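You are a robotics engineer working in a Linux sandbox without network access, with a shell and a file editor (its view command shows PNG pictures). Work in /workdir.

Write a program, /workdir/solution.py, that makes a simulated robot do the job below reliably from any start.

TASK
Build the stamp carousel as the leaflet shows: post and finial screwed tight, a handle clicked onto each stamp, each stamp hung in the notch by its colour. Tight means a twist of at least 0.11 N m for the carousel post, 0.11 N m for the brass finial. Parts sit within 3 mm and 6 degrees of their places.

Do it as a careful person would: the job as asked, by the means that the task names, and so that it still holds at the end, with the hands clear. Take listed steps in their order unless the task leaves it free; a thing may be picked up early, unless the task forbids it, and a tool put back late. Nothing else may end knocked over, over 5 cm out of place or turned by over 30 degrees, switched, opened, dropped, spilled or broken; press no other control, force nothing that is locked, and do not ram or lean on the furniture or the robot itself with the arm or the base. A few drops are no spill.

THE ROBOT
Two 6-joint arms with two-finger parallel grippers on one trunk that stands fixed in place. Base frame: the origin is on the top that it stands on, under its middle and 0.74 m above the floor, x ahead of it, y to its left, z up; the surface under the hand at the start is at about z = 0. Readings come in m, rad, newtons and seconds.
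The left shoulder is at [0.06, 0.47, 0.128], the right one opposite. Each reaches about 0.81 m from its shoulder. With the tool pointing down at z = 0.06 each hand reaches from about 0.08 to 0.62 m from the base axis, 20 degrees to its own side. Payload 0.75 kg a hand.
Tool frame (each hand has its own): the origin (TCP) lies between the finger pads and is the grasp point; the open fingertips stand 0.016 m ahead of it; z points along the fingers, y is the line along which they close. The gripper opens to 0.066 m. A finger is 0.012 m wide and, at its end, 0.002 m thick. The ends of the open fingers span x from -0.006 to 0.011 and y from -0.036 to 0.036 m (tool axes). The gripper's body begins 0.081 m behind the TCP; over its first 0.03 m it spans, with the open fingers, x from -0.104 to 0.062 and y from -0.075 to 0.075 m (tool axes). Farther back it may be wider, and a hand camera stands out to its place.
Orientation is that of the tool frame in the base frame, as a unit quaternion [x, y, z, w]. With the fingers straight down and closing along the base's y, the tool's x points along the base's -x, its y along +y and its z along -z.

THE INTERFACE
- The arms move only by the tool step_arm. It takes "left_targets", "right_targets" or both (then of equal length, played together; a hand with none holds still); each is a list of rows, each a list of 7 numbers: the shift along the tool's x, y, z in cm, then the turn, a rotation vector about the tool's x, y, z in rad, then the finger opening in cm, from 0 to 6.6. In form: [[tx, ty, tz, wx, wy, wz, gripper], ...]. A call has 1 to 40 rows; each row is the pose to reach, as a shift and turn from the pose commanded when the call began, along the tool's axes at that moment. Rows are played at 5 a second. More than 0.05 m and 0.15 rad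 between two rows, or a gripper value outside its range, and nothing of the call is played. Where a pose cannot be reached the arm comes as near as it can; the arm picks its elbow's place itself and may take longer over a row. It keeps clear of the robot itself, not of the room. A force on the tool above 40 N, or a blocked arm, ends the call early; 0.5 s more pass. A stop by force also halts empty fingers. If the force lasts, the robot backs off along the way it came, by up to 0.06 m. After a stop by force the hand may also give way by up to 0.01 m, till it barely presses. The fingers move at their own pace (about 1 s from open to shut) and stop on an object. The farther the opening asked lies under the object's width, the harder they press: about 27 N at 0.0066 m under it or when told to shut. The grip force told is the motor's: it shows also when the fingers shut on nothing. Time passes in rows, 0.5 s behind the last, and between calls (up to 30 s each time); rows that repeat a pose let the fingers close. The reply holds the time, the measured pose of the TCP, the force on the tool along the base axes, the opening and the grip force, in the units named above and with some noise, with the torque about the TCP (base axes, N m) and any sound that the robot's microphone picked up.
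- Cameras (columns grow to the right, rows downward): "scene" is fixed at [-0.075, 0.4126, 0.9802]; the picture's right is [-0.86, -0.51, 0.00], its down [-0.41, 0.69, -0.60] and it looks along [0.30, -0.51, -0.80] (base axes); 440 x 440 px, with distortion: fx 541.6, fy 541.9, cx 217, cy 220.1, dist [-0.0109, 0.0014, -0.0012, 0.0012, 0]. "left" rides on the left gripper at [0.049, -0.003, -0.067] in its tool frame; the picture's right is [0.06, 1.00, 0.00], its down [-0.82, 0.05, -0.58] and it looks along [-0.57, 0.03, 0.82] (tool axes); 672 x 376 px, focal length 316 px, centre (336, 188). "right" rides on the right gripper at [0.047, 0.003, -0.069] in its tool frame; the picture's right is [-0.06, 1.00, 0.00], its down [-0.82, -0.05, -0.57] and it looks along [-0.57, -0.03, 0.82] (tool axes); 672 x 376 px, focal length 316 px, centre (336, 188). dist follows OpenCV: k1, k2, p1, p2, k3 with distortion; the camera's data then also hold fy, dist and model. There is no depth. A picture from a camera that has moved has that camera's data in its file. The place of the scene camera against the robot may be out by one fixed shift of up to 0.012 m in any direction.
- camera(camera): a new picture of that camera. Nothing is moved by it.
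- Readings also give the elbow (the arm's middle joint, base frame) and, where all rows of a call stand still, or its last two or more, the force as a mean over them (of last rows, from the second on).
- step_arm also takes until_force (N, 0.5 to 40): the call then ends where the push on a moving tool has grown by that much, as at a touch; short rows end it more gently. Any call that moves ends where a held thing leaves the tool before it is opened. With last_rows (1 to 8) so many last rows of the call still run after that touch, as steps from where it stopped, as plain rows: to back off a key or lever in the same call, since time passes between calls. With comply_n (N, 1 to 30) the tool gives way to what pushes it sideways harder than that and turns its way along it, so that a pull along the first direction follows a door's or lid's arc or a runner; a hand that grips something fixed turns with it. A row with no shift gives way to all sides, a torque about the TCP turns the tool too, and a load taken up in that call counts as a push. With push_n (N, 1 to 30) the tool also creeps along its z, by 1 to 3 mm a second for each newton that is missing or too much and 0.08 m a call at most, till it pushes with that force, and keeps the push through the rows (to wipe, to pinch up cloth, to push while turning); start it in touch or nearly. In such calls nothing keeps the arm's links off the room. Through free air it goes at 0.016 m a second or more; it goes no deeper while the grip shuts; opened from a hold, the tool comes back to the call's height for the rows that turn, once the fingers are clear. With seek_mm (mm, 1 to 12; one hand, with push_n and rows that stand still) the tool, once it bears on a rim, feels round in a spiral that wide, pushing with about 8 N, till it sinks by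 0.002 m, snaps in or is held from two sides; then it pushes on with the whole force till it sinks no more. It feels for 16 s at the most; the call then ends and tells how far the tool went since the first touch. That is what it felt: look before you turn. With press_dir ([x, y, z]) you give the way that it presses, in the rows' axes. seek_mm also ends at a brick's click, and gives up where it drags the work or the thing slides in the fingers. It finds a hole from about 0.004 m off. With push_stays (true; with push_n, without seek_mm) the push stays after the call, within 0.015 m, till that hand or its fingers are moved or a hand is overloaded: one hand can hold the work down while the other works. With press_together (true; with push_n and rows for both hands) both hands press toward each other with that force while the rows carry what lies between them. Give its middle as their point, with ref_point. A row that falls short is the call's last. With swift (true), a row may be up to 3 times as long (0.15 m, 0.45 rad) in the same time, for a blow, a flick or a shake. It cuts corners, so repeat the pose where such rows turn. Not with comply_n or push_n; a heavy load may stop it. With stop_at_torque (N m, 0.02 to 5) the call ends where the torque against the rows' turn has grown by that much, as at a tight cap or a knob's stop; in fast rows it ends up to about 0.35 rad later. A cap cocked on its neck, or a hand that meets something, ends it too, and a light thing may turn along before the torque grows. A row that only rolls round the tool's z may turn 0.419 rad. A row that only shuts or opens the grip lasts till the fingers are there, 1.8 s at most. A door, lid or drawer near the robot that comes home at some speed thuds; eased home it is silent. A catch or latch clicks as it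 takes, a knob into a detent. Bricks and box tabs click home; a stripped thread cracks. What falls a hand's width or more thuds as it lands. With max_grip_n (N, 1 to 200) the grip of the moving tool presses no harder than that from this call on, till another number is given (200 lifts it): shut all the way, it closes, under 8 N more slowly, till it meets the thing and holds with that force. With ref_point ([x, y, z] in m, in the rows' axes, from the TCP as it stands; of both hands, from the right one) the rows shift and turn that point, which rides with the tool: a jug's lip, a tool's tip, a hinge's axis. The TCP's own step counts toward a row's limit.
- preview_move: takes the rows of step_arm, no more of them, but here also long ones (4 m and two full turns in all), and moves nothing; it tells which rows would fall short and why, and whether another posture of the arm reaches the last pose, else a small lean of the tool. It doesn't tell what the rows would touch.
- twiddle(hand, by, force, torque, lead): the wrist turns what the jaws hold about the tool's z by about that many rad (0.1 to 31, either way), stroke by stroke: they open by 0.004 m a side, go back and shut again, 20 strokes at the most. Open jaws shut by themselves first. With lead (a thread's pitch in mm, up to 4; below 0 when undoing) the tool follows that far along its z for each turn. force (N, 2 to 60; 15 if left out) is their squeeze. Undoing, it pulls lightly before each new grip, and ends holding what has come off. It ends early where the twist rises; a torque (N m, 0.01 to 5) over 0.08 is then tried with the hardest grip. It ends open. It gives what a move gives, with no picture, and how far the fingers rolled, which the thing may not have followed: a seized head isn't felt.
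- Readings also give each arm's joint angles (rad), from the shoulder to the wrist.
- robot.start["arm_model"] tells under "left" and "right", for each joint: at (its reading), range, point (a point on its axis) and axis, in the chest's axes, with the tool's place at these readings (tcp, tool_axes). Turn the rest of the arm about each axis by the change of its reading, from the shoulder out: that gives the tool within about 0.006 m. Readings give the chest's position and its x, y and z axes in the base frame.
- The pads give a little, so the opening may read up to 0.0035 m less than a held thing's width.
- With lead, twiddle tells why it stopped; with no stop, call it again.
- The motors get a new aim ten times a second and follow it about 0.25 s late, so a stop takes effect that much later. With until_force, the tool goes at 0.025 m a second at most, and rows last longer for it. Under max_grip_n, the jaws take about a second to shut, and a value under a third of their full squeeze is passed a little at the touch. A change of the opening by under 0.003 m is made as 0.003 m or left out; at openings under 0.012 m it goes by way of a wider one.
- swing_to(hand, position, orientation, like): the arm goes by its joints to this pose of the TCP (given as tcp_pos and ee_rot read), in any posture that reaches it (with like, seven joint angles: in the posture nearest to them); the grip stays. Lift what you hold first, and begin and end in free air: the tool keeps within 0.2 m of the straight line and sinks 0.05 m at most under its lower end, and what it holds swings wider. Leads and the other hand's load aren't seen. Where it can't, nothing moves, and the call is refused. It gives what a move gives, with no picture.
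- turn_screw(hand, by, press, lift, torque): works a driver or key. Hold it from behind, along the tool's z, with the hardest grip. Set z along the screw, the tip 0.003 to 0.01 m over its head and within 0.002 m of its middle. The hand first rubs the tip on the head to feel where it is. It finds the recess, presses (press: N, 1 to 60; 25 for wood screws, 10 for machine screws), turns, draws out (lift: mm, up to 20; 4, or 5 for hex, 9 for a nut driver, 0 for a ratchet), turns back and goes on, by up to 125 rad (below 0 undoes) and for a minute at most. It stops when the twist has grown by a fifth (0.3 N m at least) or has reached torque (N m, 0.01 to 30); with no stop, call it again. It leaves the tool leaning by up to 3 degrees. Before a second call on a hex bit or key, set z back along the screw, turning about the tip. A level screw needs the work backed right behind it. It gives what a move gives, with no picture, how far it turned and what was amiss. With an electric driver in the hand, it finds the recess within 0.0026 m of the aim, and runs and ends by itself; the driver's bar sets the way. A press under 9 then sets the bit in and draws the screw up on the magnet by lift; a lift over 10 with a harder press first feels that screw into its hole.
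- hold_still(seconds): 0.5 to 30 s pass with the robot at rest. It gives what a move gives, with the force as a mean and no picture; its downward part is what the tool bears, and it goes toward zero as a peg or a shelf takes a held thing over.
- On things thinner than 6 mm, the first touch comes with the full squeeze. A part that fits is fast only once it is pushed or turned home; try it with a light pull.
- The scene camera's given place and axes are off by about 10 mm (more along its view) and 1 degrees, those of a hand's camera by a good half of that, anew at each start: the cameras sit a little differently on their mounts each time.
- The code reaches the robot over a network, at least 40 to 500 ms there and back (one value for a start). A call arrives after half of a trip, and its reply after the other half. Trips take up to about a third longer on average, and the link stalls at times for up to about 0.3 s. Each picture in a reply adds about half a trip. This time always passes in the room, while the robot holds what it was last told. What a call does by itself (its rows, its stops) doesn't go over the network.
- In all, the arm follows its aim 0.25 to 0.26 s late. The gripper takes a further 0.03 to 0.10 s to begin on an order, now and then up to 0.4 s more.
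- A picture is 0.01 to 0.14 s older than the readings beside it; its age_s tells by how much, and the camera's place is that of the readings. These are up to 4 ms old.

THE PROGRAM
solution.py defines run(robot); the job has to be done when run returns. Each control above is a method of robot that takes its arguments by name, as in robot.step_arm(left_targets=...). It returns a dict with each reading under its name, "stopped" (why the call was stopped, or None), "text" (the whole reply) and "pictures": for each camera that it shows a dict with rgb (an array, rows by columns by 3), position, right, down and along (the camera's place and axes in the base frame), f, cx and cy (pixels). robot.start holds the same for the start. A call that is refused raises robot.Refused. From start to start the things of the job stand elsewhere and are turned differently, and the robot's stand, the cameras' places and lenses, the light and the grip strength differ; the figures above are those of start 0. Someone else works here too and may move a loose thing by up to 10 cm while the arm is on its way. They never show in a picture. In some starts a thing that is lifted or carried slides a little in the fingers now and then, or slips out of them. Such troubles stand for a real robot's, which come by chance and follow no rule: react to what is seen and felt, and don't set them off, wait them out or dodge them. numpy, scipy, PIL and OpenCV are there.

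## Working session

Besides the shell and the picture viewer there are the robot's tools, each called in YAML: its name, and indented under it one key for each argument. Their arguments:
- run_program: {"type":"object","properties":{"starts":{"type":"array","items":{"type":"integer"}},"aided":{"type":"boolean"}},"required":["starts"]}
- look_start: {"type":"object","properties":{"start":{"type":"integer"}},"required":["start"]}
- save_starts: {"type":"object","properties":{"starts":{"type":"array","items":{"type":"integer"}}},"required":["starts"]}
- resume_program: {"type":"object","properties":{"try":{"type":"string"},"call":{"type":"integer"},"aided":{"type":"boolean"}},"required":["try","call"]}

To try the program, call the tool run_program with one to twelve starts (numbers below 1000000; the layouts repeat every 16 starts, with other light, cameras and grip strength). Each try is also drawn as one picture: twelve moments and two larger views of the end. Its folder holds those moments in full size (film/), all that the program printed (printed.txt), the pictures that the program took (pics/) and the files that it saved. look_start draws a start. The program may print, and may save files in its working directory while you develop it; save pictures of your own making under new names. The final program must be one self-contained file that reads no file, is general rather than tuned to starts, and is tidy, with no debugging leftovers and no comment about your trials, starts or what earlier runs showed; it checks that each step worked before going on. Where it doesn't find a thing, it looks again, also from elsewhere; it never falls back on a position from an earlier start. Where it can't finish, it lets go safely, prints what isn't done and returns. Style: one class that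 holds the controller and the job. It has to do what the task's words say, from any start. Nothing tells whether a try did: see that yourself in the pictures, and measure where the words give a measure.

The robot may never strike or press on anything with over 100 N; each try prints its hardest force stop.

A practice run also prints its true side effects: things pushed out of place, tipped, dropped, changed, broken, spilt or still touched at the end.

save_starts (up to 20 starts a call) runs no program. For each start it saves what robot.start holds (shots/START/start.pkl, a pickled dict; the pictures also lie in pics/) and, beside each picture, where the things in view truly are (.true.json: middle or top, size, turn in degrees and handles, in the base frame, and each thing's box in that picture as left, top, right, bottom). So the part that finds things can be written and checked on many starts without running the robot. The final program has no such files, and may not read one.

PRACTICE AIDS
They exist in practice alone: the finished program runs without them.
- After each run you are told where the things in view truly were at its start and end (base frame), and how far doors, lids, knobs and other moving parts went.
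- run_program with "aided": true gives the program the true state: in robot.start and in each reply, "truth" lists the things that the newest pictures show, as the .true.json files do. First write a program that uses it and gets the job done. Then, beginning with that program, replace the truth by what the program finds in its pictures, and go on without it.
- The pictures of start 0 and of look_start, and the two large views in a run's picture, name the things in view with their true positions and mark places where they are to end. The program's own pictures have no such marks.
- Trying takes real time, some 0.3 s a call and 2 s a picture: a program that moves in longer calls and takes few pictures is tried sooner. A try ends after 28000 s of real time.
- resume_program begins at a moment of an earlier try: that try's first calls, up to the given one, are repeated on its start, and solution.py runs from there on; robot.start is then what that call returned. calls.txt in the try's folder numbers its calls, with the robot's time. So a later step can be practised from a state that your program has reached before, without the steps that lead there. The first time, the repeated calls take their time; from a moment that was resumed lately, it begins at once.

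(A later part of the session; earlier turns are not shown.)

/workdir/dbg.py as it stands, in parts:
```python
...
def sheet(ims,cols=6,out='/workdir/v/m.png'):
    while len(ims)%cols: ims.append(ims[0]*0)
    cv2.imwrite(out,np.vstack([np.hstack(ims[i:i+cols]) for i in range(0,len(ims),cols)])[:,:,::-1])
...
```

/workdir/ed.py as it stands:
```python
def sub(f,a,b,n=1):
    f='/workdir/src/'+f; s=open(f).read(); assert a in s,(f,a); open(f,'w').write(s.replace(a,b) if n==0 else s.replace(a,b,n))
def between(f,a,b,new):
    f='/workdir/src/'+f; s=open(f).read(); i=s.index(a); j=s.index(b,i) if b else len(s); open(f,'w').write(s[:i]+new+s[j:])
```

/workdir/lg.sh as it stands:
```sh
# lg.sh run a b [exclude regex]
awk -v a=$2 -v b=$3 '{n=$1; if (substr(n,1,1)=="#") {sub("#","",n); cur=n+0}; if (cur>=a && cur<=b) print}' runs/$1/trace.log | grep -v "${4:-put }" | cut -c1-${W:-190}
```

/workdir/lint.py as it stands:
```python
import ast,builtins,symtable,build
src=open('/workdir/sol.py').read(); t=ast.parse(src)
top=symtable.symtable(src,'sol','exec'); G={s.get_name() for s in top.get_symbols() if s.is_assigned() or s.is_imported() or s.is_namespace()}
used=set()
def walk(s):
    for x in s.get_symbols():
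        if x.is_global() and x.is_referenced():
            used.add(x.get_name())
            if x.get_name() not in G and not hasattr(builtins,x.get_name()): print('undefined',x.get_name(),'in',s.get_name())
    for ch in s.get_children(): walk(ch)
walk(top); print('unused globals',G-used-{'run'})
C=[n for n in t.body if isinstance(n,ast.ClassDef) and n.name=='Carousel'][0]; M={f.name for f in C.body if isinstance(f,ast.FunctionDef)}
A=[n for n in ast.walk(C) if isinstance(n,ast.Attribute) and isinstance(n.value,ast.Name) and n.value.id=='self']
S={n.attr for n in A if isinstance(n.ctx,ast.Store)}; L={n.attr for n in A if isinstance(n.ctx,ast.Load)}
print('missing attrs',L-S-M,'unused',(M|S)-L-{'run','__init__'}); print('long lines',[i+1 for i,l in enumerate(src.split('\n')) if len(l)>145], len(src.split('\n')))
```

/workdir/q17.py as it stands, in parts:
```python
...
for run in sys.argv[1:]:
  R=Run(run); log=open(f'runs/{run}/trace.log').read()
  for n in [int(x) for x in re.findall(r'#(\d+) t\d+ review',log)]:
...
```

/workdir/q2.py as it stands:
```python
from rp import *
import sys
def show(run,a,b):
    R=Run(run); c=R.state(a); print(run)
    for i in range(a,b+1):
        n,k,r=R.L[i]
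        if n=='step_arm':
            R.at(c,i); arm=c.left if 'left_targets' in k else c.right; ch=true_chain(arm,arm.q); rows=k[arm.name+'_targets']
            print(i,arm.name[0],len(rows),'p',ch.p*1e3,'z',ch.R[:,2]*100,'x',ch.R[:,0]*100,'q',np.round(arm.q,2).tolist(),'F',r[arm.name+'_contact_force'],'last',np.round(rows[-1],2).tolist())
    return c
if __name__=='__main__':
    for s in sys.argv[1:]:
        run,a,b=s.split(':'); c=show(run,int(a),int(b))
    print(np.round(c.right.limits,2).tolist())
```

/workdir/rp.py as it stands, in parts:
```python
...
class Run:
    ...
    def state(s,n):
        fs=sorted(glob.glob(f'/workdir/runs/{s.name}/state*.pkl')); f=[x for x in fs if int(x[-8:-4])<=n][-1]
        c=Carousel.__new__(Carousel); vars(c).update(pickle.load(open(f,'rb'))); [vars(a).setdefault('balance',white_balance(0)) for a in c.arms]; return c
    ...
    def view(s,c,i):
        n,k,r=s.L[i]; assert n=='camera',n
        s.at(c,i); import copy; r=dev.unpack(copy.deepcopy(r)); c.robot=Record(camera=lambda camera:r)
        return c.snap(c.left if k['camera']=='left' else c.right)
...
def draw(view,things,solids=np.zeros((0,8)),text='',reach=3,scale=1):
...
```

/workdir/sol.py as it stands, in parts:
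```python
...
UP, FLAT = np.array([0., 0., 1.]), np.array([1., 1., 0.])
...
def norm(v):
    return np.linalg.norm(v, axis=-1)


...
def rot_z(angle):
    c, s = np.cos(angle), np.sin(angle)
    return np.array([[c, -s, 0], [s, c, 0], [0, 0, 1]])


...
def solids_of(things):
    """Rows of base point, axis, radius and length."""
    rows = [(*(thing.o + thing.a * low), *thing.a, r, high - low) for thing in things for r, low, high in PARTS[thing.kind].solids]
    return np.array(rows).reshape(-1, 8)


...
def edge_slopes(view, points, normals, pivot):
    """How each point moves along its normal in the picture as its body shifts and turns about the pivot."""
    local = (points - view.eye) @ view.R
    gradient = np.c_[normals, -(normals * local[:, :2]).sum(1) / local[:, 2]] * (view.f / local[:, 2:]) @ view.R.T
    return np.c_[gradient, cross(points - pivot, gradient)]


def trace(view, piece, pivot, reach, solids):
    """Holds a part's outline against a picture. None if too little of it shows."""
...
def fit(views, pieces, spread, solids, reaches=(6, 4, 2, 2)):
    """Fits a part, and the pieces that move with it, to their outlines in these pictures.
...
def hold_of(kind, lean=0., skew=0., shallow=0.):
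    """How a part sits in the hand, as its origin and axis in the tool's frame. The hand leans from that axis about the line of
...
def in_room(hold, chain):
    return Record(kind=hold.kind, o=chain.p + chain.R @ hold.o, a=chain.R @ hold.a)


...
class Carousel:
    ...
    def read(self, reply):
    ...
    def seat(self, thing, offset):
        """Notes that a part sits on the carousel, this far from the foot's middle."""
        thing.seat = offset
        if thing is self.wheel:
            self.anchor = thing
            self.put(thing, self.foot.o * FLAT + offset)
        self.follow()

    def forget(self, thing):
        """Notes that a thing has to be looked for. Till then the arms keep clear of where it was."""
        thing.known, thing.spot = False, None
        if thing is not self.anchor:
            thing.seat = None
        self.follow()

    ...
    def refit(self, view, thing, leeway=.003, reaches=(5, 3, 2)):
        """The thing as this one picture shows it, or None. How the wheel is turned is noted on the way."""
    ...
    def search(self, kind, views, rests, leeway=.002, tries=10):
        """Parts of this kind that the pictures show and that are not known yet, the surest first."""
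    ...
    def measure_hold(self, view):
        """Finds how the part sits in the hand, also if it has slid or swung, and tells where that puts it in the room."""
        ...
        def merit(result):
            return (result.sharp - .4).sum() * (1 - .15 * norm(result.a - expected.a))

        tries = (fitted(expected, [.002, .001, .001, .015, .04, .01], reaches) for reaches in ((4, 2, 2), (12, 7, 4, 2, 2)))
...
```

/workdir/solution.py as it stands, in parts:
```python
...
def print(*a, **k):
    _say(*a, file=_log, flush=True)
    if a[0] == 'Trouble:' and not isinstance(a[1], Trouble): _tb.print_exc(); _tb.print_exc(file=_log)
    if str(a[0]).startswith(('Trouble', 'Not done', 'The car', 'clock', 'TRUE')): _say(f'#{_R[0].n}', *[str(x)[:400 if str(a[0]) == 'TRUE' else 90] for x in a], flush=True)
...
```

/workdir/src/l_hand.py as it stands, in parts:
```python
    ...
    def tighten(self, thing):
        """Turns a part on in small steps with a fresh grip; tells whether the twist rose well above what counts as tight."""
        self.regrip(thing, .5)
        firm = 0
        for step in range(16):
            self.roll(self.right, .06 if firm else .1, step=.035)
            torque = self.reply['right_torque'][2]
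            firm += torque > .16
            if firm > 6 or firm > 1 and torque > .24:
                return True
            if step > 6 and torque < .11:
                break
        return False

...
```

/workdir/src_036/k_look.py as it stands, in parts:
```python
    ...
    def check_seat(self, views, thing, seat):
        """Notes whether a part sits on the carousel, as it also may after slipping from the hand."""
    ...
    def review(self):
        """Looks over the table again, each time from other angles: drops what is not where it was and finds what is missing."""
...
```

```bash
cd /workdir && export OMP_NUM_THREADS=1 OPENBLAS_NUM_THREADS=1; cat > /tmp/e5.py <<'EOF'
from ed import *
between('k_look.py','    def check_seat(self, views, thing, seat):','    def review(self):','''    def check_seat(self, views, thing, seat):
        """Notes whether a part sits on the carousel, as it also may after slipping from the hand."""
        votes, weights = [thing.seat is not None], [.1]
        self.forget(thing)
        place = Record(kind=thing.kind, o=self.anchor.o * FLAT + rot_z(self.wheel_yaw) @ seat, a=UP, block=thing.block)
        for found in filter(None, (self.refit(view, place, .005, (8, 5, 3, 2)) for view in views)):
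            votes.append(found.score * (norm(found.moved[:3]) < .008))
            weights.append(found.shown * (found.shown > .2))
        if np.average(votes, weights=weights) > .6:
            self.seat(thing, seat)
        else:
            thing.done = False

''')
EOF
PYTHONPATH=. python3 /tmp/e5.py; python3 build.py; (python3 q14.py 036_start74 036_start71 036_start70 2>&1 | cut -c1-220 > /tmp/a.txt) & python3 q14.py 035_start52:134:182:445 035_start49:551:818 036_start67:110:146:936 2>&1 | cut -c1-220; wait; cat /tmp/a.txt
```

```text
035_start52 134 the finial is not where it was | missing [] off [] [] 3s
035_start52 182 the fingers have missed the finial | missing [] off [] [] 4s
035_start52 445 the handle is not where it was | missing [] off [] [('red', 1, 'hung')] 4s
035_start49 551 the handle has slipped out of the  | missing [] off [] [('yel', 1, 'hung'), ('red', 1, 'hung'), ('gre', 1, 'hung'), ('blu', 0, '-0.1')] 4s
035_start49 818 the handle is not where it was | missing [] off [] [('yel', 1, 'hung'), ('red', 0, '-0.1'), ('pin', 1, 'hung'), ('gre', 1, 'hung'), ('pur', 1, 'hung'), ('blu', 1, 'hung')] 4s
036_start67 110 the post is not where it was | missing ['foot', 'wheel'] off [('finial', 114), ('red', 114), ('yellow', 115), ('green', 114), ('blue', 115), ('purple', 114), ('pink', 116), ('handle', 115), ('handle', 114
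036_start67 146 the foot and the wheel cannot be f | missing [] off [] [] 4s
036_start67 936 the handle is not where it was | missing [] off [] [('gre', 1, 'hung'), ('red', 1, 'hung'), ('blu', 1, 'hung'), ('yel', 1, 'hung'), ('pur', 1, 'hung')] 4s
036_start74 240 the finial has slipped out of the  | missing [] off [] [] 3s
036_start74 788 the handle has slipped out of the  | missing [] off [] [('yel', 1, 'hung'), ('pur', 0, '-0.1'), ('red', 1, 'hung'), ('gre', 1, 'hung'), ('blu', 1, 'hung')] 4s
036_start74 833 the handle has slipped out of the  | missing [] off [] [('yel', 1, 'hung'), ('pur', 0, '1.0'), ('red', 1, 'hung'), ('gre', 1, 'hung'), ('blu', 1, 'hung')] 4s
036_start74 1012 the green cannot be found | missing [] off [] [('yel', 1, 'hung'), ('pur', 1, 'hung'), ('pin', 1, 'hung'), ('red', 1, 'hung'), ('gre', 0, 'hung'), ('blu', 1, 'hung')] 3s
036_start71 156 the finial has slipped out of the  | missing [] off [] [] 4s
036_start71 322 the red has slipped out of the han | missing [] off [] [] 4s
036_start70 136 the wheel has slipped out of the h | missing [] off [] [] 3s
```

```bash
cd /workdir && export OMP_NUM_THREADS=1 OPENBLAS_NUM_THREADS=1; cat > q18.py <<'EOF'
"""for each 'is not where it was': where the program expected it, and the true parts nearby before/after"""
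from rp import *
import sys,re
for run in sys.argv[1:]:
  R=Run(run); L=open(f'runs/{run}/trace.log').read().split('\n')
  for j,l in enumerate(L):
    m=re.match(r'Trouble: the (\w+) (is not where it was|has been moved)',l)
    if not m: continue
    n=int(re.search(r'#(\d+)',L[j+1])[1]); ctx=[x.strip() for x in L[:j] if re.search(r' (pick|click|insert|slide_in|put_wheel_on|screw) ',x)][-1]
    print(run[4:],n,m[1],'|',ctx[:110])
    p=re.search(r'\[([-\d. ]+)\]',ctx)
    if p and len(p[1].split())==3:
        p=np.array(p[1].split(),float)/1e3; last=None
        for i in range(0,n+1):
            T=[t for t in R.L[i][2].get('truth',[]) if m[1] in t['name'] and norm((t['centre']-p)*FLAT)<.045]
            if R.L[i][0]=='camera' and T:
                now=[((np.array(t['centre'])*1e3).round().astype(int).tolist(),t.get('tilt'),t.get('yaw')) for t in T]
                seen=i
                if last is None or len(now)!=len(last) or norm(np.subtract(now[0][0],last[0][0]))>3: 
                    if i>n-150 or last is None: print('    ',i,now)
                last=now
        print('     last seen',last and seen)
EOF
python3 q18.py 036_start65 036_start69 036_start73 036_start67 2>&1 | cut -c1-170 | head -60
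```

```text
start65 346 handle | #344 t520 pick R handle[ 160.6 -200.8    0. ] lean0 skew0.0 price0.0 c0.0 open40
     259 [([185, -230, 73], 0, -39.0)]
     261 [([185, -229, 64], 0, -39.0)]
     263 [([185, -231, 61], 1, -39.0)]
     268 [([186, -230, 48], 1, -39.0)]
     292 [([186, -229, 72], 0, -38.0)]
     337 [([159, -200, 48], 4, -102.0)]
     344 [([156, -207, 12], 85, -22.0)]
     last seen 346
start69 688 handle | #686 t1026 pick R handle[ 505.6  130.9   19.8]a[-54.9 -83.4   6. ] lean45 skew0 price0.0 c1.8 open40
     3 [([494, 106, 22], 86, 56.0)]
     last seen 347
start73 411 handle | #409 t567 pick R handle[ 187.8 -243.9    0. ] lean0 skew0.0 price0.0 c0.0 open40
     131 [([190, -243, 43], 175, 36.0)]
     last seen 411
start73 707 handle | #705 t937 pick R handle[ 177.  -284.    15.8]a[31.6 94.6 -6.4] lean105 skew0 price0.0 c0.7 open40
     131 [([190, -243, 43], 175, 36.0)]
     last seen 707
start73 1013 handle | #1011 t1373 pick R handle[ 176.4 -284.1   14.9]a[34.1 93.9 -5.5] lean105 skew0 price0.0 c0.7 open40
     131 [([190, -243, 43], 175, 36.0)]
     last seen 1013
start73 1121 handle | #1119 t1546 pick R handle[ 177.6 -284.1   11.3]a[ 30.1  95.3   2.7] lean90 skew0 price0.0 c1.0 open40
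     131 [([190, -243, 43], 175, 36.0)]
     last seen 1121
start67 108 post | #106 t142 put_wheel_on
start67 182 post | #180 t244 put_wheel_on
start67 220 post | #218 t305 put_wheel_on
start67 936 handle | #934 t1204 pick R handle[506.5  -4.4  20.3]a[ 34.3 -92.  -18.9] lean-90 skew0 price1.2 c10.6 open33
     3 [([506, 5, 16], 102, -55.0), ([518, -27, 16], 100, 19.0)]
     last seen 830
```

```bash
cd /workdir && export OMP_NUM_THREADS=1 OPENBLAS_NUM_THREADS=1; W=175 bash lg.sh 036_start65 322 346 "put " | head -30;  python3 q2.py 036_start65:336:343 | cut -c1-200
```

```text
        #322 t479 lower R 19.2 -> 1.0
          #323 t480 press R 0 -> [ 193.6 -121.7   20.3] F[0.1, -1.9, -0.9]
        #325 t483 release R 50.0 -> yellow[ 191.  -124.8   -1. ]
    #326 t483 relocate [handle[ 481.    60.2   10.5],handle[ 395.9 -114.6    9.1]a[ 93.4  34.6   8.9],handle[ 364.3  110.6   10.9]a[-41.8 -90.8   4. ],handle[381.2  -0.3  10.3
      #326 t483 pick R handle[ 481.    60.2   10.5] lean40 skew0 price0.0 c0.4 open40
        #328 t494 spot  handle[ 481.3   60.1   10.5] -> handle[ 481.4   60.1   10.5]s0.95/1.0
        #330 t496 settle R [ 480.1   51.8   90.8]  1.5 2 -> [ 0.9  0.6  0.8]
        #333 t500 settle R [ 480.1   51.8   59. ]  1.5 3 12.0 -> [-2.9 -0.1 -1.7]
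        #334 t502 forget handle[   -0.    -0. -1000.]
      #335 t503 place_held R True
        #337 t510 measure_hold  -> handle[ 155.  -214.8   24.8]a[ 14.   34.9  92.7] in hand [ 7.7 -0.1  6. ] w23.2 
        #338 t514 settle R [ 163.3 -191.4   49.6]  1.5 2 12.0 -> [ 1.  -0.6  0.5]
        #340 t516 lower R 44.6 -> 3.3
          #341 t517 press R 0 -> [ 163.8 -192.4   48. ] F[-0.6, -1.1, -0.3]
        #343 t520 release R 40.0 -> handle[ 160.6 -200.8    1.3]
    #344 t520 pick R handle[ 160.6 -200.8    0. ] lean0 skew0.0 price0.0 c0.0 open40
Trouble: the handle is not where it was
#346 t522 free_hands 
036_start65
336 r 31 p [ 164.6 -190.7   64.3] z [-23.  -59.4 -77.1] x [-29.8 -71.1  63.7] q [1.23, 0.41, 1.73, -0.04, 1.69, 0.01] F [0.7, 1.4, 2.3] last [-23.83, -27.39, -16.56, 1.92, 0.04, -2.25, 0.0]
338 r 5 p [ 164.3 -192.1   49.8] z [-10.5 -28.4 -95.3] x [-36.6 -88.   30.3] q [1.23, 0.19, 2.0, -0.04, 1.27, 0.02] F [2.3, 4.8, -0.9] last [-0.64, 0.1, 0.62, 0.0, -0.41, 0.01, 0.0]
339 r 2 p [ 164.1 -192.3   47.7] z [-10.3 -28.4 -95.3] x [-36.7 -88.   30.2] q [1.23, 0.19, 2.01, -0.04, 1.26, 0.02] F [-0.8, -1.9, 8.9] last [-0.11, 0.05, 1.06, 0.0, 0.02, -0.0, 0.0]
340 r 2 p [ 164.  -192.3   47.7] z [-10.5 -28.3 -95.3] x [-36.8 -88.   30.2] q [1.23, 0.19, 2.01, -0.04, 1.26, 0.02] F [-2.0, -2.3, 16.2] last [-0.06, -0.13, 0.22, -0.01, 0.0, 0.0, 0.0]
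341 r 1 p [ 163.9 -192.5   47.7] z [-10.5 -28.4 -95.3] x [-36.5 -88.   30.3] q [1.23, 0.19, 2.01, -0.04, 1.26, 0.02] F [-0.6, -1.1, -0.3] last [0.02, 0.02, -0.92, 0.0, -0.02, 0.0, 0.0]
342 r 1 p [ 164.3 -192.1   48. ] z [-10.5 -28.3 -95.3] x [-36.6 -88.   30.2] q [1.23, 0.19, 2.01, -0.04, 1.26, 0.02] F [0.4, 0.7, -0.9] last [0.0, 0.0, 0.0, 0.0, 0.0, 0.0, 4.0]
343 r 4 p [ 164.  -192.    88.2] z [-10.7 -28.3 -95.3] x [-36.6 -88.   30.3] q [1.23, 0.12, 1.95, -0.04, 1.39, 0.02] F [-0.6, 0.5, -2.6] last [1.13, -0.14, -4.47, 0.0, -0.02, 0.0, 4.0]
[[-2.0, 1.32], [-1.78, 1.18], [0.07, 2.72], [-2.1, 2.1], [-1.79, 2.16], [-3.01, 3.01]]
```

```bash
cd /workdir && export OMP_NUM_THREADS=1 OPENBLAS_NUM_THREADS=1; cat > q19.py <<'EOF'
from rp import *
R=Run('036_start65'); c=R.state(337); v=R.view(c,337); ch=v.chain
h=hold_of('handle',np.radians(40)); c.right.held=Record(kind='handle',thing=c.handles[0],o=h.o,a=h.a,skew=0,retreat=None); c.right.held.first=Record(**vars(c.right.held)); c.handles[0].block=None
for t in c.handles: t.known=False
exp=in_room(c.right.held,ch); frame=np.kron(np.eye(2),ch.R)
ims=[]
for reaches in ((4,2,2),(12,7,4,2,2)):
    f=fit([v],[exp],frame*np.square([.002,.001,.001,.015,.04,.01])@frame.T,solids_of([]),reaches); print(f.o*1e3,f.a*100,f.score,f.sharp.mean(),len(f.sharp),(f.moved@frame)*1e3)
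ims.append(draw(v,[f],text='plain'))
g=c.measure_hold(v); print(g.o*1e3,g.a*100); f=fit([v],[g],[1e-5]*6,solids_of([]),(2,)); print(f.score,f.sharp.mean(),len(f.sharp))
ims.append(draw(v,[g],text='chosen')); sheet([i[100:,130:540] for i in ims],2)
EOF
python3 q19.py
```

```text
[ 161.8 -199.9   17.5] [ -1.    1.2 100. ] 0.6182665921839962 0.6046572857632042 72 [ 1.8 -0.2 -0.9 -0.  15.2 -0. ]
[ 161.2 -201.    20. ] [-0.2  3.2 99.9] 0.9576446079873986 0.9576446079873986 57 [ 3.7 -0.1 -2.6  0.5 36.4  0.2]
[ 156.4 -215.5   24.8] [10.9 36.5 92.5]
0.9949474981773867 0.9949474981773867 82
```

View /workdir/v/m.png

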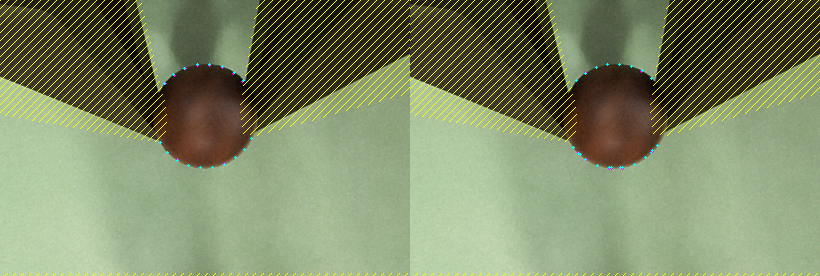

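```bash
cd /workdir && sed -n '/^def trace(/,/^def fit(/p' src/d_vision.py | head -50; cat replay.py | head -40; cat cs.py h10.py; ls /tmp/*.pkl | head -30
```

```text
def trace(view, piece, pivot, reach, solids):
    """Holds a part's outline against a picture. None if too little of it shows."""
    model, centre = PARTS[piece.kind], core_of(piece)
    depth = (centre - view.eye) @ view.R[:, 2]
    if depth < .05 or norm(centre - view.eye) > .55 or (abs(project(view, centre) - view.centre) > view.centre + 120).any():
        return None
    points, normals = outline(model.profile, piece.o, piece.a, view.eye, max(3 * depth / view.f, model.core[0] / 14))
    pixels = project(view, points)
    shown = in_view(view, pixels) & ~hidden(points, view.eye, solids)
    if shown.sum() < max(10, .1 * len(shown)):
        return None
    points, pixels, normals = points[shown], pixels[shown], unit((normals[shown] @ view.R)[:, :2])
    paints, heights = np.full(len(points), model.paint, object), (points - piece.o) @ piece.a * 1000
    for paint, low, high in model.trim:
        paints[(low < heights) & (heights < high)] = paint
    offsets, contrast, inner = measured = np.zeros((3, len(points)))
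    for paint in set(paints):
        measured[:, paints == paint] = edges(view, pixels[paints == paint], normals[paints == paint], paint, reach)
    sharp = ramp(contrast, (.2, .6, 99, 99)) * ramp(abs(offsets), (-1, 0, 1, 2.2))
    return Record(kind=piece.kind, shown=shown.mean(), size=model.core[0] / depth * view.f,
                  slopes=edge_slopes(view, points, normals, pivot), offsets=offsets,
                  trust=ramp(contrast, (.15, .5, 99, 99)) * (.3 + .7 * inner), sharp=sharp * ramp(contrast, (-1, 1.5, 99, 99)),
                  score=sharp.mean() * (.4 + .6 * ramp(inner.mean(), (.1, .6, 9, 9))))


def normal_equations(slopes, offsets, trust, scale):
    weights = trust / (1 + (offsets / scale) ** 2)
    return slopes.T @ (slopes * weights[:, None]), slopes.T @ (offsets * weights)


def shifted(piece, pivot, step):
    turn = rotation(step[3:])
    return Record(kind=piece.kind, o=pivot + step[:3] + turn @ (piece.o - pivot), a=turn @ piece.a)


def fit(views, pieces, spread, solids, reaches=(6, 4, 2, 2)):
"""replay.py run : replays a run with its own solution.py and saves every measure_hold / spot case to /tmp/cases_<run>.pkl"""
import sys,pickle,copy,dev,types,numpy as np,os
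name=sys.argv[1]; src=open(f'/workdir/runs/{name}/solution.py').read(); tail=src[src.index('SCRIPT='):] if 'SCRIPT=' in src else ''
src=src.split('# ======== development trace')[0]; M=types.ModuleType('old'); exec(src,M.__dict__); exec(tail.split('SCRIPT=',1)[0]+'' ,M.__dict__) if 0 else None
import re
SCRIPT=eval(re.findall(r'^SCRIPT=(.*)$',open(f'/workdir/runs/{name}/solution.py').read(),re.M)[-1]); RESUME=eval(re.findall(r'^RESUME=(.*)$',open(f'/workdir/runs/{name}/solution.py').read(),re.M)[-1])
class End(BaseException): pass
class Fake:
    class Refused(Exception): pass
    def __init__(s):
        s.f=open(f'/workdir/runs/{name}/log.pkl','rb'); s.n=0; s.truth=[]; s.start=dev.unpack(pickle.load(s.f)[2])
    def __getattr__(s,call):
        def f(**kw):
            try: n,k,r=pickle.load(s.f)
            except Exception: raise End()
            s.n+=1
            if n!=call: print('diverged at',s.n,n,call); raise End()
            s.truth=r.get('truth') or s.truth
            return dev.unpack(r)
        return f
R=Fake(); c=M.Carousel(R); cases=[]
import cv2
def light(v):
    d={k:x for k,x in vars(v).items() if k not in('arm','image','free','sightings')}; d=copy.deepcopy(d); d['hand']=v.arm.name; d['png']=cv2.imencode('.png',v.image)[1]; d['freepng']=cv2.imencode('.png',v.free)[1]; return d
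def plain(t): return t and M.Record(kind=t.kind,o=np.array(t.o),a=np.array(t.a))
mh=M.Carousel.measure_hold; sp=M.Carousel.spot
def measure_hold(self,view):
    h=view.arm.held; d=dict(what='hold',n=R.n,view=light(view),first=plain(h.first),last=plain(h),block=h.thing.block and h.thing.block.kind,truth=R.truth,things=[plain(t) for t in self.things],yaw=self.wheel_yaw)
    r=mh(self,view); d['result']=plain(r); cases.append(d); return r
def spot(self,view,thing):
    d=dict(what='spot',n=R.n,view=light(view),thing=plain(thing),held=[plain(h) for h in self.load(view.arm)],truth=R.truth,things=[plain(t) for t in self.things if t is not thing],yaw=self.wheel_yaw,result=None); cases.append(d)
    r=sp(self,view,thing); d['result']=plain(r); return r
M.Carousel.measure_hold=measure_hold; M.Carousel.spot=spot
try:
    if RESUME: vars(c).update(pickle.load(open(RESUME,'rb'))); c.read(R.start); c.survey=lambda:None
    exec(SCRIPT,M.__dict__,dict(c=c))
except End: pass
pickle.dump(cases,open(f'/tmp/cases_{name}.pkl','wb')); print(name,R.n,len(cases))
import sys,types,pickle,glob
from rp import *
sys.modules.setdefault('old',sol)
def cases(pattern='026*'):
    for f in sorted(glob.glob(f'/tmp/cases_{pattern}.pkl')):
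        for d in pickle.load(open(f,'rb')):
            d.setdefault('run',f[11:-4]); yield d
def view_of(d):
    v=Record(**d['view']); v.image=cv2.imdecode(v.png,1); v.free=cv2.imdecode(v.freepng,0); return v
def holder(d):
    c=Carousel.__new__(Carousel); v=view_of(d)
    h=Record(**vars(d['last'])); h.first=Record(**vars(d['first'])); h.thing=Record(block=d['block'] and Record(kind=d['block'])); v.arm=Record(held=h,name=v.hand); return c,v
def truth_near(d,name,p):
    T=[t for t in d['truth'] if name in t['name']]
    return min(T,key=lambda t:norm(np.subtract(t['centre'],p))) if T else None
from cs import *
import time,sys
names={'handle':'handle','finial':'finial','post':'carousel post','wheel':'wheel'}
H={'handle':.028,'finial':.0135,'post':.053,'wheel':.012}
bad=[];N=0;t0=time.time()
for run in sys.argv[1:]:
    rows=[]
    for d in cases(run):
        if d['what']!='hold' or d['last'].kind=='wheel' or (run=='029_start25' and d['n']>650): continue
        c,v=holder(d); r=c.measure_hold(v); k=r.kind; h=H.get(k,.0145); t=truth_near(d,names.get(k,k+' stamp'),v.chain.p)
        if not t or norm(t['centre']-v.chain.p)>.08: continue
        rows.append((d,r,v.arm.held.seen,r.o+r.a*h-t['centre'],np.degrees(np.arccos(np.clip(r.a[2],-1,1)))-(t.get('tilt') or 0),d['result'].o+d['result'].a*h-t['centre'],np.degrees(np.arccos(np.clip(d['result'].a[2],-1,1)))-(t.get('tilt') or 0)))
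    m=np.median([r[3] for r in rows],axis=0); N+=len(rows)
    for d,r,seen,e,tilt,e0,tilt0 in rows:
        if not seen or norm(e-m)>.005 or abs(tilt)>6 or norm(e0-m)>.005 or abs(tilt0)>6:
            print(run,d['n'],r.kind,d['block'],'' if seen else 'UNSEEN',(e-m)*1e3,round(tilt),'  old',(e0-m)*1e3,round(tilt0))
print(N,time.time()-t0)
/tmp/blockholds.pkl
/tmp/cases_026_start0.pkl
/tmp/cases_026_start1.pkl
/tmp/cases_026_start2.pkl
/tmp/cases_026_start4.pkl
/tmp/cases_027_start0.pkl
/tmp/cases_027_start1.pkl
/tmp/cases_027_start12.pkl
/tmp/cases_027_start14.pkl
/tmp/cases_027_start15.pkl
/tmp/cases_029_start18.pkl
/tmp/cases_029_start19.pkl
/tmp/cases_029_start20.pkl
/tmp/cases_029_start21.pkl
/tmp/cases_029_start22.pkl
/tmp/cases_029_start23.pkl
/tmp/cases_029_start24.pkl
/tmp/cases_029_start25.pkl
/tmp/cases_029_start26.pkl
/tmp/cases_029_start27.pkl
/tmp/cases_029_start29.pkl
/tmp/cases_029_start31.pkl
/tmp/cases_holds.pkl
/tmp/notch_034.pkl
/tmp/notch_035.pkl
/tmp/r0.pkl
/tmp/r1.pkl
/tmp/r10.pkl
/tmp/r11.pkl
/tmp/r2.pkl
```

```bash
cd /workdir && export OMP_NUM_THREADS=1 OPENBLAS_NUM_THREADS=1; rm -f /tmp/cases_026* /tmp/cases_027*; cp sol.py sol_old.py; cat > /tmp/e6.py <<'EOF'
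from ed import *
sub('d_vision.py',"slopes=edge_slopes(view, points, normals, pivot), offsets=offsets,","slopes=edge_slopes(view, points, normals, pivot), offsets=offsets, pixels=pixels,")
sub('k_look.py','''            return (result.sharp - .4).sum() * (1 - .15 * norm(result.a - expected.a))
''','''            """By the length of the outline that lies on edges; where two rims cover each other it counts once."""
            pixels = np.concatenate([t.pixels for t in result.traces])
            crowd = np.exp(-(norm(pixels[:, None] - pixels) / 6) ** 2).sum(1)
            return ((result.sharp - .4) / crowd).sum() * (1 - .15 * norm(result.a - expected.a))
''')
EOF
PYTHONPATH=. python3 /tmp/e6.py; python3 build.py; sed -i 's/v.arm=Record(held=h,name=v.hand); return c,v/v.arm=Record(held=h,name=v.hand); c.others=lambda: solids_of(d["things"]); return c,v/' cs.py; python3 q19.py; time (printf '%s\n' 036_start{65,66,69,70,71,73,74,75} 035_start{49,52} | xargs -P2 -n1 python3 replay.py 2>&1 | grep -v "^Trouble\|^The car\|^Not done" | tr '\n' ';')
```

```text
[ 161.8 -199.9   17.5] [ -1.    1.2 100. ] 0.6182665921839962 0.6046572857632042 72 [ 1.8 -0.2 -0.9 -0.  15.2 -0. ]
[ 161.2 -201.    20. ] [-0.2  3.2 99.9] 0.9576446079873986 0.9576446079873986 57 [ 3.7 -0.1 -2.6  0.5 36.4  0.2]
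[ 161.2 -201.    20. ] [-0.2  3.2 99.9]
0.944180504746923 0.944180504746923 58
036_start66 793 231;036_start65 841 224;036_start69 843 242;036_start70 815 223;036_start71 905 244;036_start74 1066 264;036_start73 1124 198;036_start75 812 240;035_start49 1122 232;035_start52 957 236;
real	7m30.303s
user	14m31.014s
sys	0m2.605s
```

```bash
cd /workdir && export OMP_NUM_THREADS=1 OPENBLAS_NUM_THREADS=1; (python3 h10.py 036_start{65,66,69,70,71,73,74,75} 035_start{49,52} 2>&1 | cut -c1-130 > /tmp/a.txt) & python3 h10.py 029_start{18,19,20,21,22,23,24,25,26,27,29,31} 2>&1 | cut -c1-130 | tail -40; wait; echo; tail -40 /tmp/a.txt
```

```text
029_start18 663 pink None  [ 0.9  0.7 -1.6] 1   old [ 1.1 -0.1 -1.4] 7
029_start19 486 handle None  [0.1 0.1 1.4] -1   old [ 1.5 -4.7 -0. ] -18
029_start19 725 handle None  [-0.6  0.6 -0.4] -1   old [-8.8 -0.9  1.5] 2
029_start20 726 handle None  [ 0.4  0.  -0.8] 0   old [-4.1  0.9 -1.6] -18
029_start21 263 red None  [-1.7  0.5 -0.9] 0   old [-2.3  0.5 -0.1] 7
029_start21 265 red None  [ 0.4 -0.7 -0. ] -4   old [ 0.6 -1.1  0.2] -7
029_start21 756 handle None  [-0.9  0.2  0. ] 1   old [ -9.2  -8.3 -13.2] -59
029_start21 758 handle None  [ -3.7 -10.4 -13.9] -58   old [ -3.7 -10.4 -13.9] -58
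029_start23 430 red None  [ 1.2 -1.  -3.6] 0   old [ 1.6 -0.4 -4.4] 25
029_start23 432 red None  [ 1.6 -1.1 -4.9] -26   old [ 1.6 -1.  -4.8] -26
029_start24 494 handle None  [ 2.5 -2.8  0.4] -11   old [ 2.5 -2.8  0.4] -11
029_start25 603 blue None  [ 0.1 -0.4 -2.3] 1   old [ 1.5  1.2 15.7] 3
029_start25 605 blue None UNSEEN [ 12.7 -11.5   2.2] 3   old [ 12.9 -11.6   1.9] 2
1054 64.13849329948425

036_start65 337 handle None  [ 1.6 -1.  -0.1] -3   old [-0.6 -6.2  1.9] 18
036_start69 43 handle None  [-1.7 -2.2 -1.2] -8   old [-1.4  0.7 -0.5] -2
036_start73 131 handle None UNSEEN [ 0.6 -1.   4.6] -175   old [ 0.6 -1.   4.6] -175
036_start74 830 handle purple UNSEEN [ 0.6  0.2 -0.6] -1   old [ 0.6  0.2 -0.6] -1
035_start49 485 blue None  [ 0.4 -1.2 -5.3] 1   old [ 0.4 -1.2 -5.3] 1
035_start49 592 handle blue UNSEEN [0.7 3.4 0.1] -1   old [0.7 3.4 0.1] -1
035_start52 552 handle yellow  [-1.  -0.7 -1.2] -1   old [-7.4 -2.1  4.5] 32
035_start52 557 handle yellow  [-1.4 -8.7  1.7] -33   old [-1.4 -8.7  1.7] -33
955 67.97854804992676
```

```bash
cd /workdir && for r in runs/03[4-6]_*; do echo -n "${r:9}: "; awk '/tighten/{printf " %s:", substr($4,1,3)} /roll R (100|60)\.0/{for(i=1;i<=NF;i++) if($i=="tq") printf " %s",substr($(i+1),2)}' $r/trace.log; echo; done | cut -c1-170
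```

```text
start48:  pos: .19 .2 .21 .17 .31 fin: .17 .02 .04 .21 .2 .42
start50:  pos: .2 .21 .35 fin: .13 .15 .26 .24 .46
start51:  pos: .19 .19 .21 .22 .26 fin: .01 .04 .31 .38
start53:  pos: .17 .23 .37 fin: .23 .36
start54:  pos: .13 .16 .23 .28 fin: .08 .12 .33 .3
start56:  pos: .18 .21 .29 fin: .18 .24 .49
start58:  pos: .15 .21 .15 .37 fin: .14 .06 .06 .28 .4
start59:  pos: .28 .21 .27 fin: .26 .3
start49:  pos: .1 .15 .25 .22 .35 fin: 0.03 .12 .21 .22 .37
start52:  pos: .25 .26 fin: .19 .23 .2 .19 .4
start55:  pos: .17 .22 .31 fin: .19 .38
start57:  pos: .15 .18 .18 .28 fin: .17 .22 .23 .44
start60:  pos: .2 .27 fin: .04 .03 .03 .01 .01 .05 .06 .05 fin: .08 0.05 .18 .36
start61:  pos: .18 .2 .43 fin: .11 .01 .19 .28
start62:  pos: .19 .19 .27 fin: .11 .07 .22 .3
start63:  pos: .1 .19 .21 .3 fin: 0.03 .11 .15 .2 .22 .38
start64:  pos: .15 .18 .2 .21 .25 fin: .0 0.01 .18 .22 .21 .45
start65:  pos: .15 .15 .18 .24 .28 fin: .17 .07 .09 .2 .22 .49
start66:  pos: .18 .16 .17 .2 .23 .27 fin: .12 .29 .21 .18 .15 .06 .16 .34
start67:  pos: .14 .19 .24 .49 fin: .22 .24 .53
start68:  pos: .14 .17 .25 fin: .16 .12 .09 .14 .15 .22 .47
start69:  pos: .11 .18 .22 .21 .48 fin: .11 .11 .23 .4
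start70:  pos: .16 .23 .3 fin: .05 .2 .41
start71:  pos: .16 .17 .22 .21 .3 fin: .18 .24 .21 .22 .33
start72:  pos: .23 .19 .16 .29 fin: .04 .23 .39
start73:  pos: .15 .22 .2 .24 .37 fin: .16 .22 .25
start74:  pos: .13 .14 .22 .14 .25 fin: .21 .2 .36
start75:  pos: .12 .15 .16 .21 .19 .3 fin: .12 .02 .1 .19 .36
```

```bash
cd /workdir && cat > /tmp/e7.py <<'EOF'
from ed import *
sub('l_hand.py','for step in range(16):','for step in range(20):')
sub('l_hand.py','if firm > 6 or firm > 1','if firm > 8 or firm > 1')
EOF
PYTHONPATH=. python3 /tmp/e7.py; cp -r src src_040; python3 mk.py "c.patience = 14; c.run()" && python3 lint.py; du -sh runs; df -h /workdir | tail -1
```

```text
unused globals set()
missing attrs set() unused set()
long lines [] 2047
13G	runs
/dev/vda        252G   18G   64G  22% /
```

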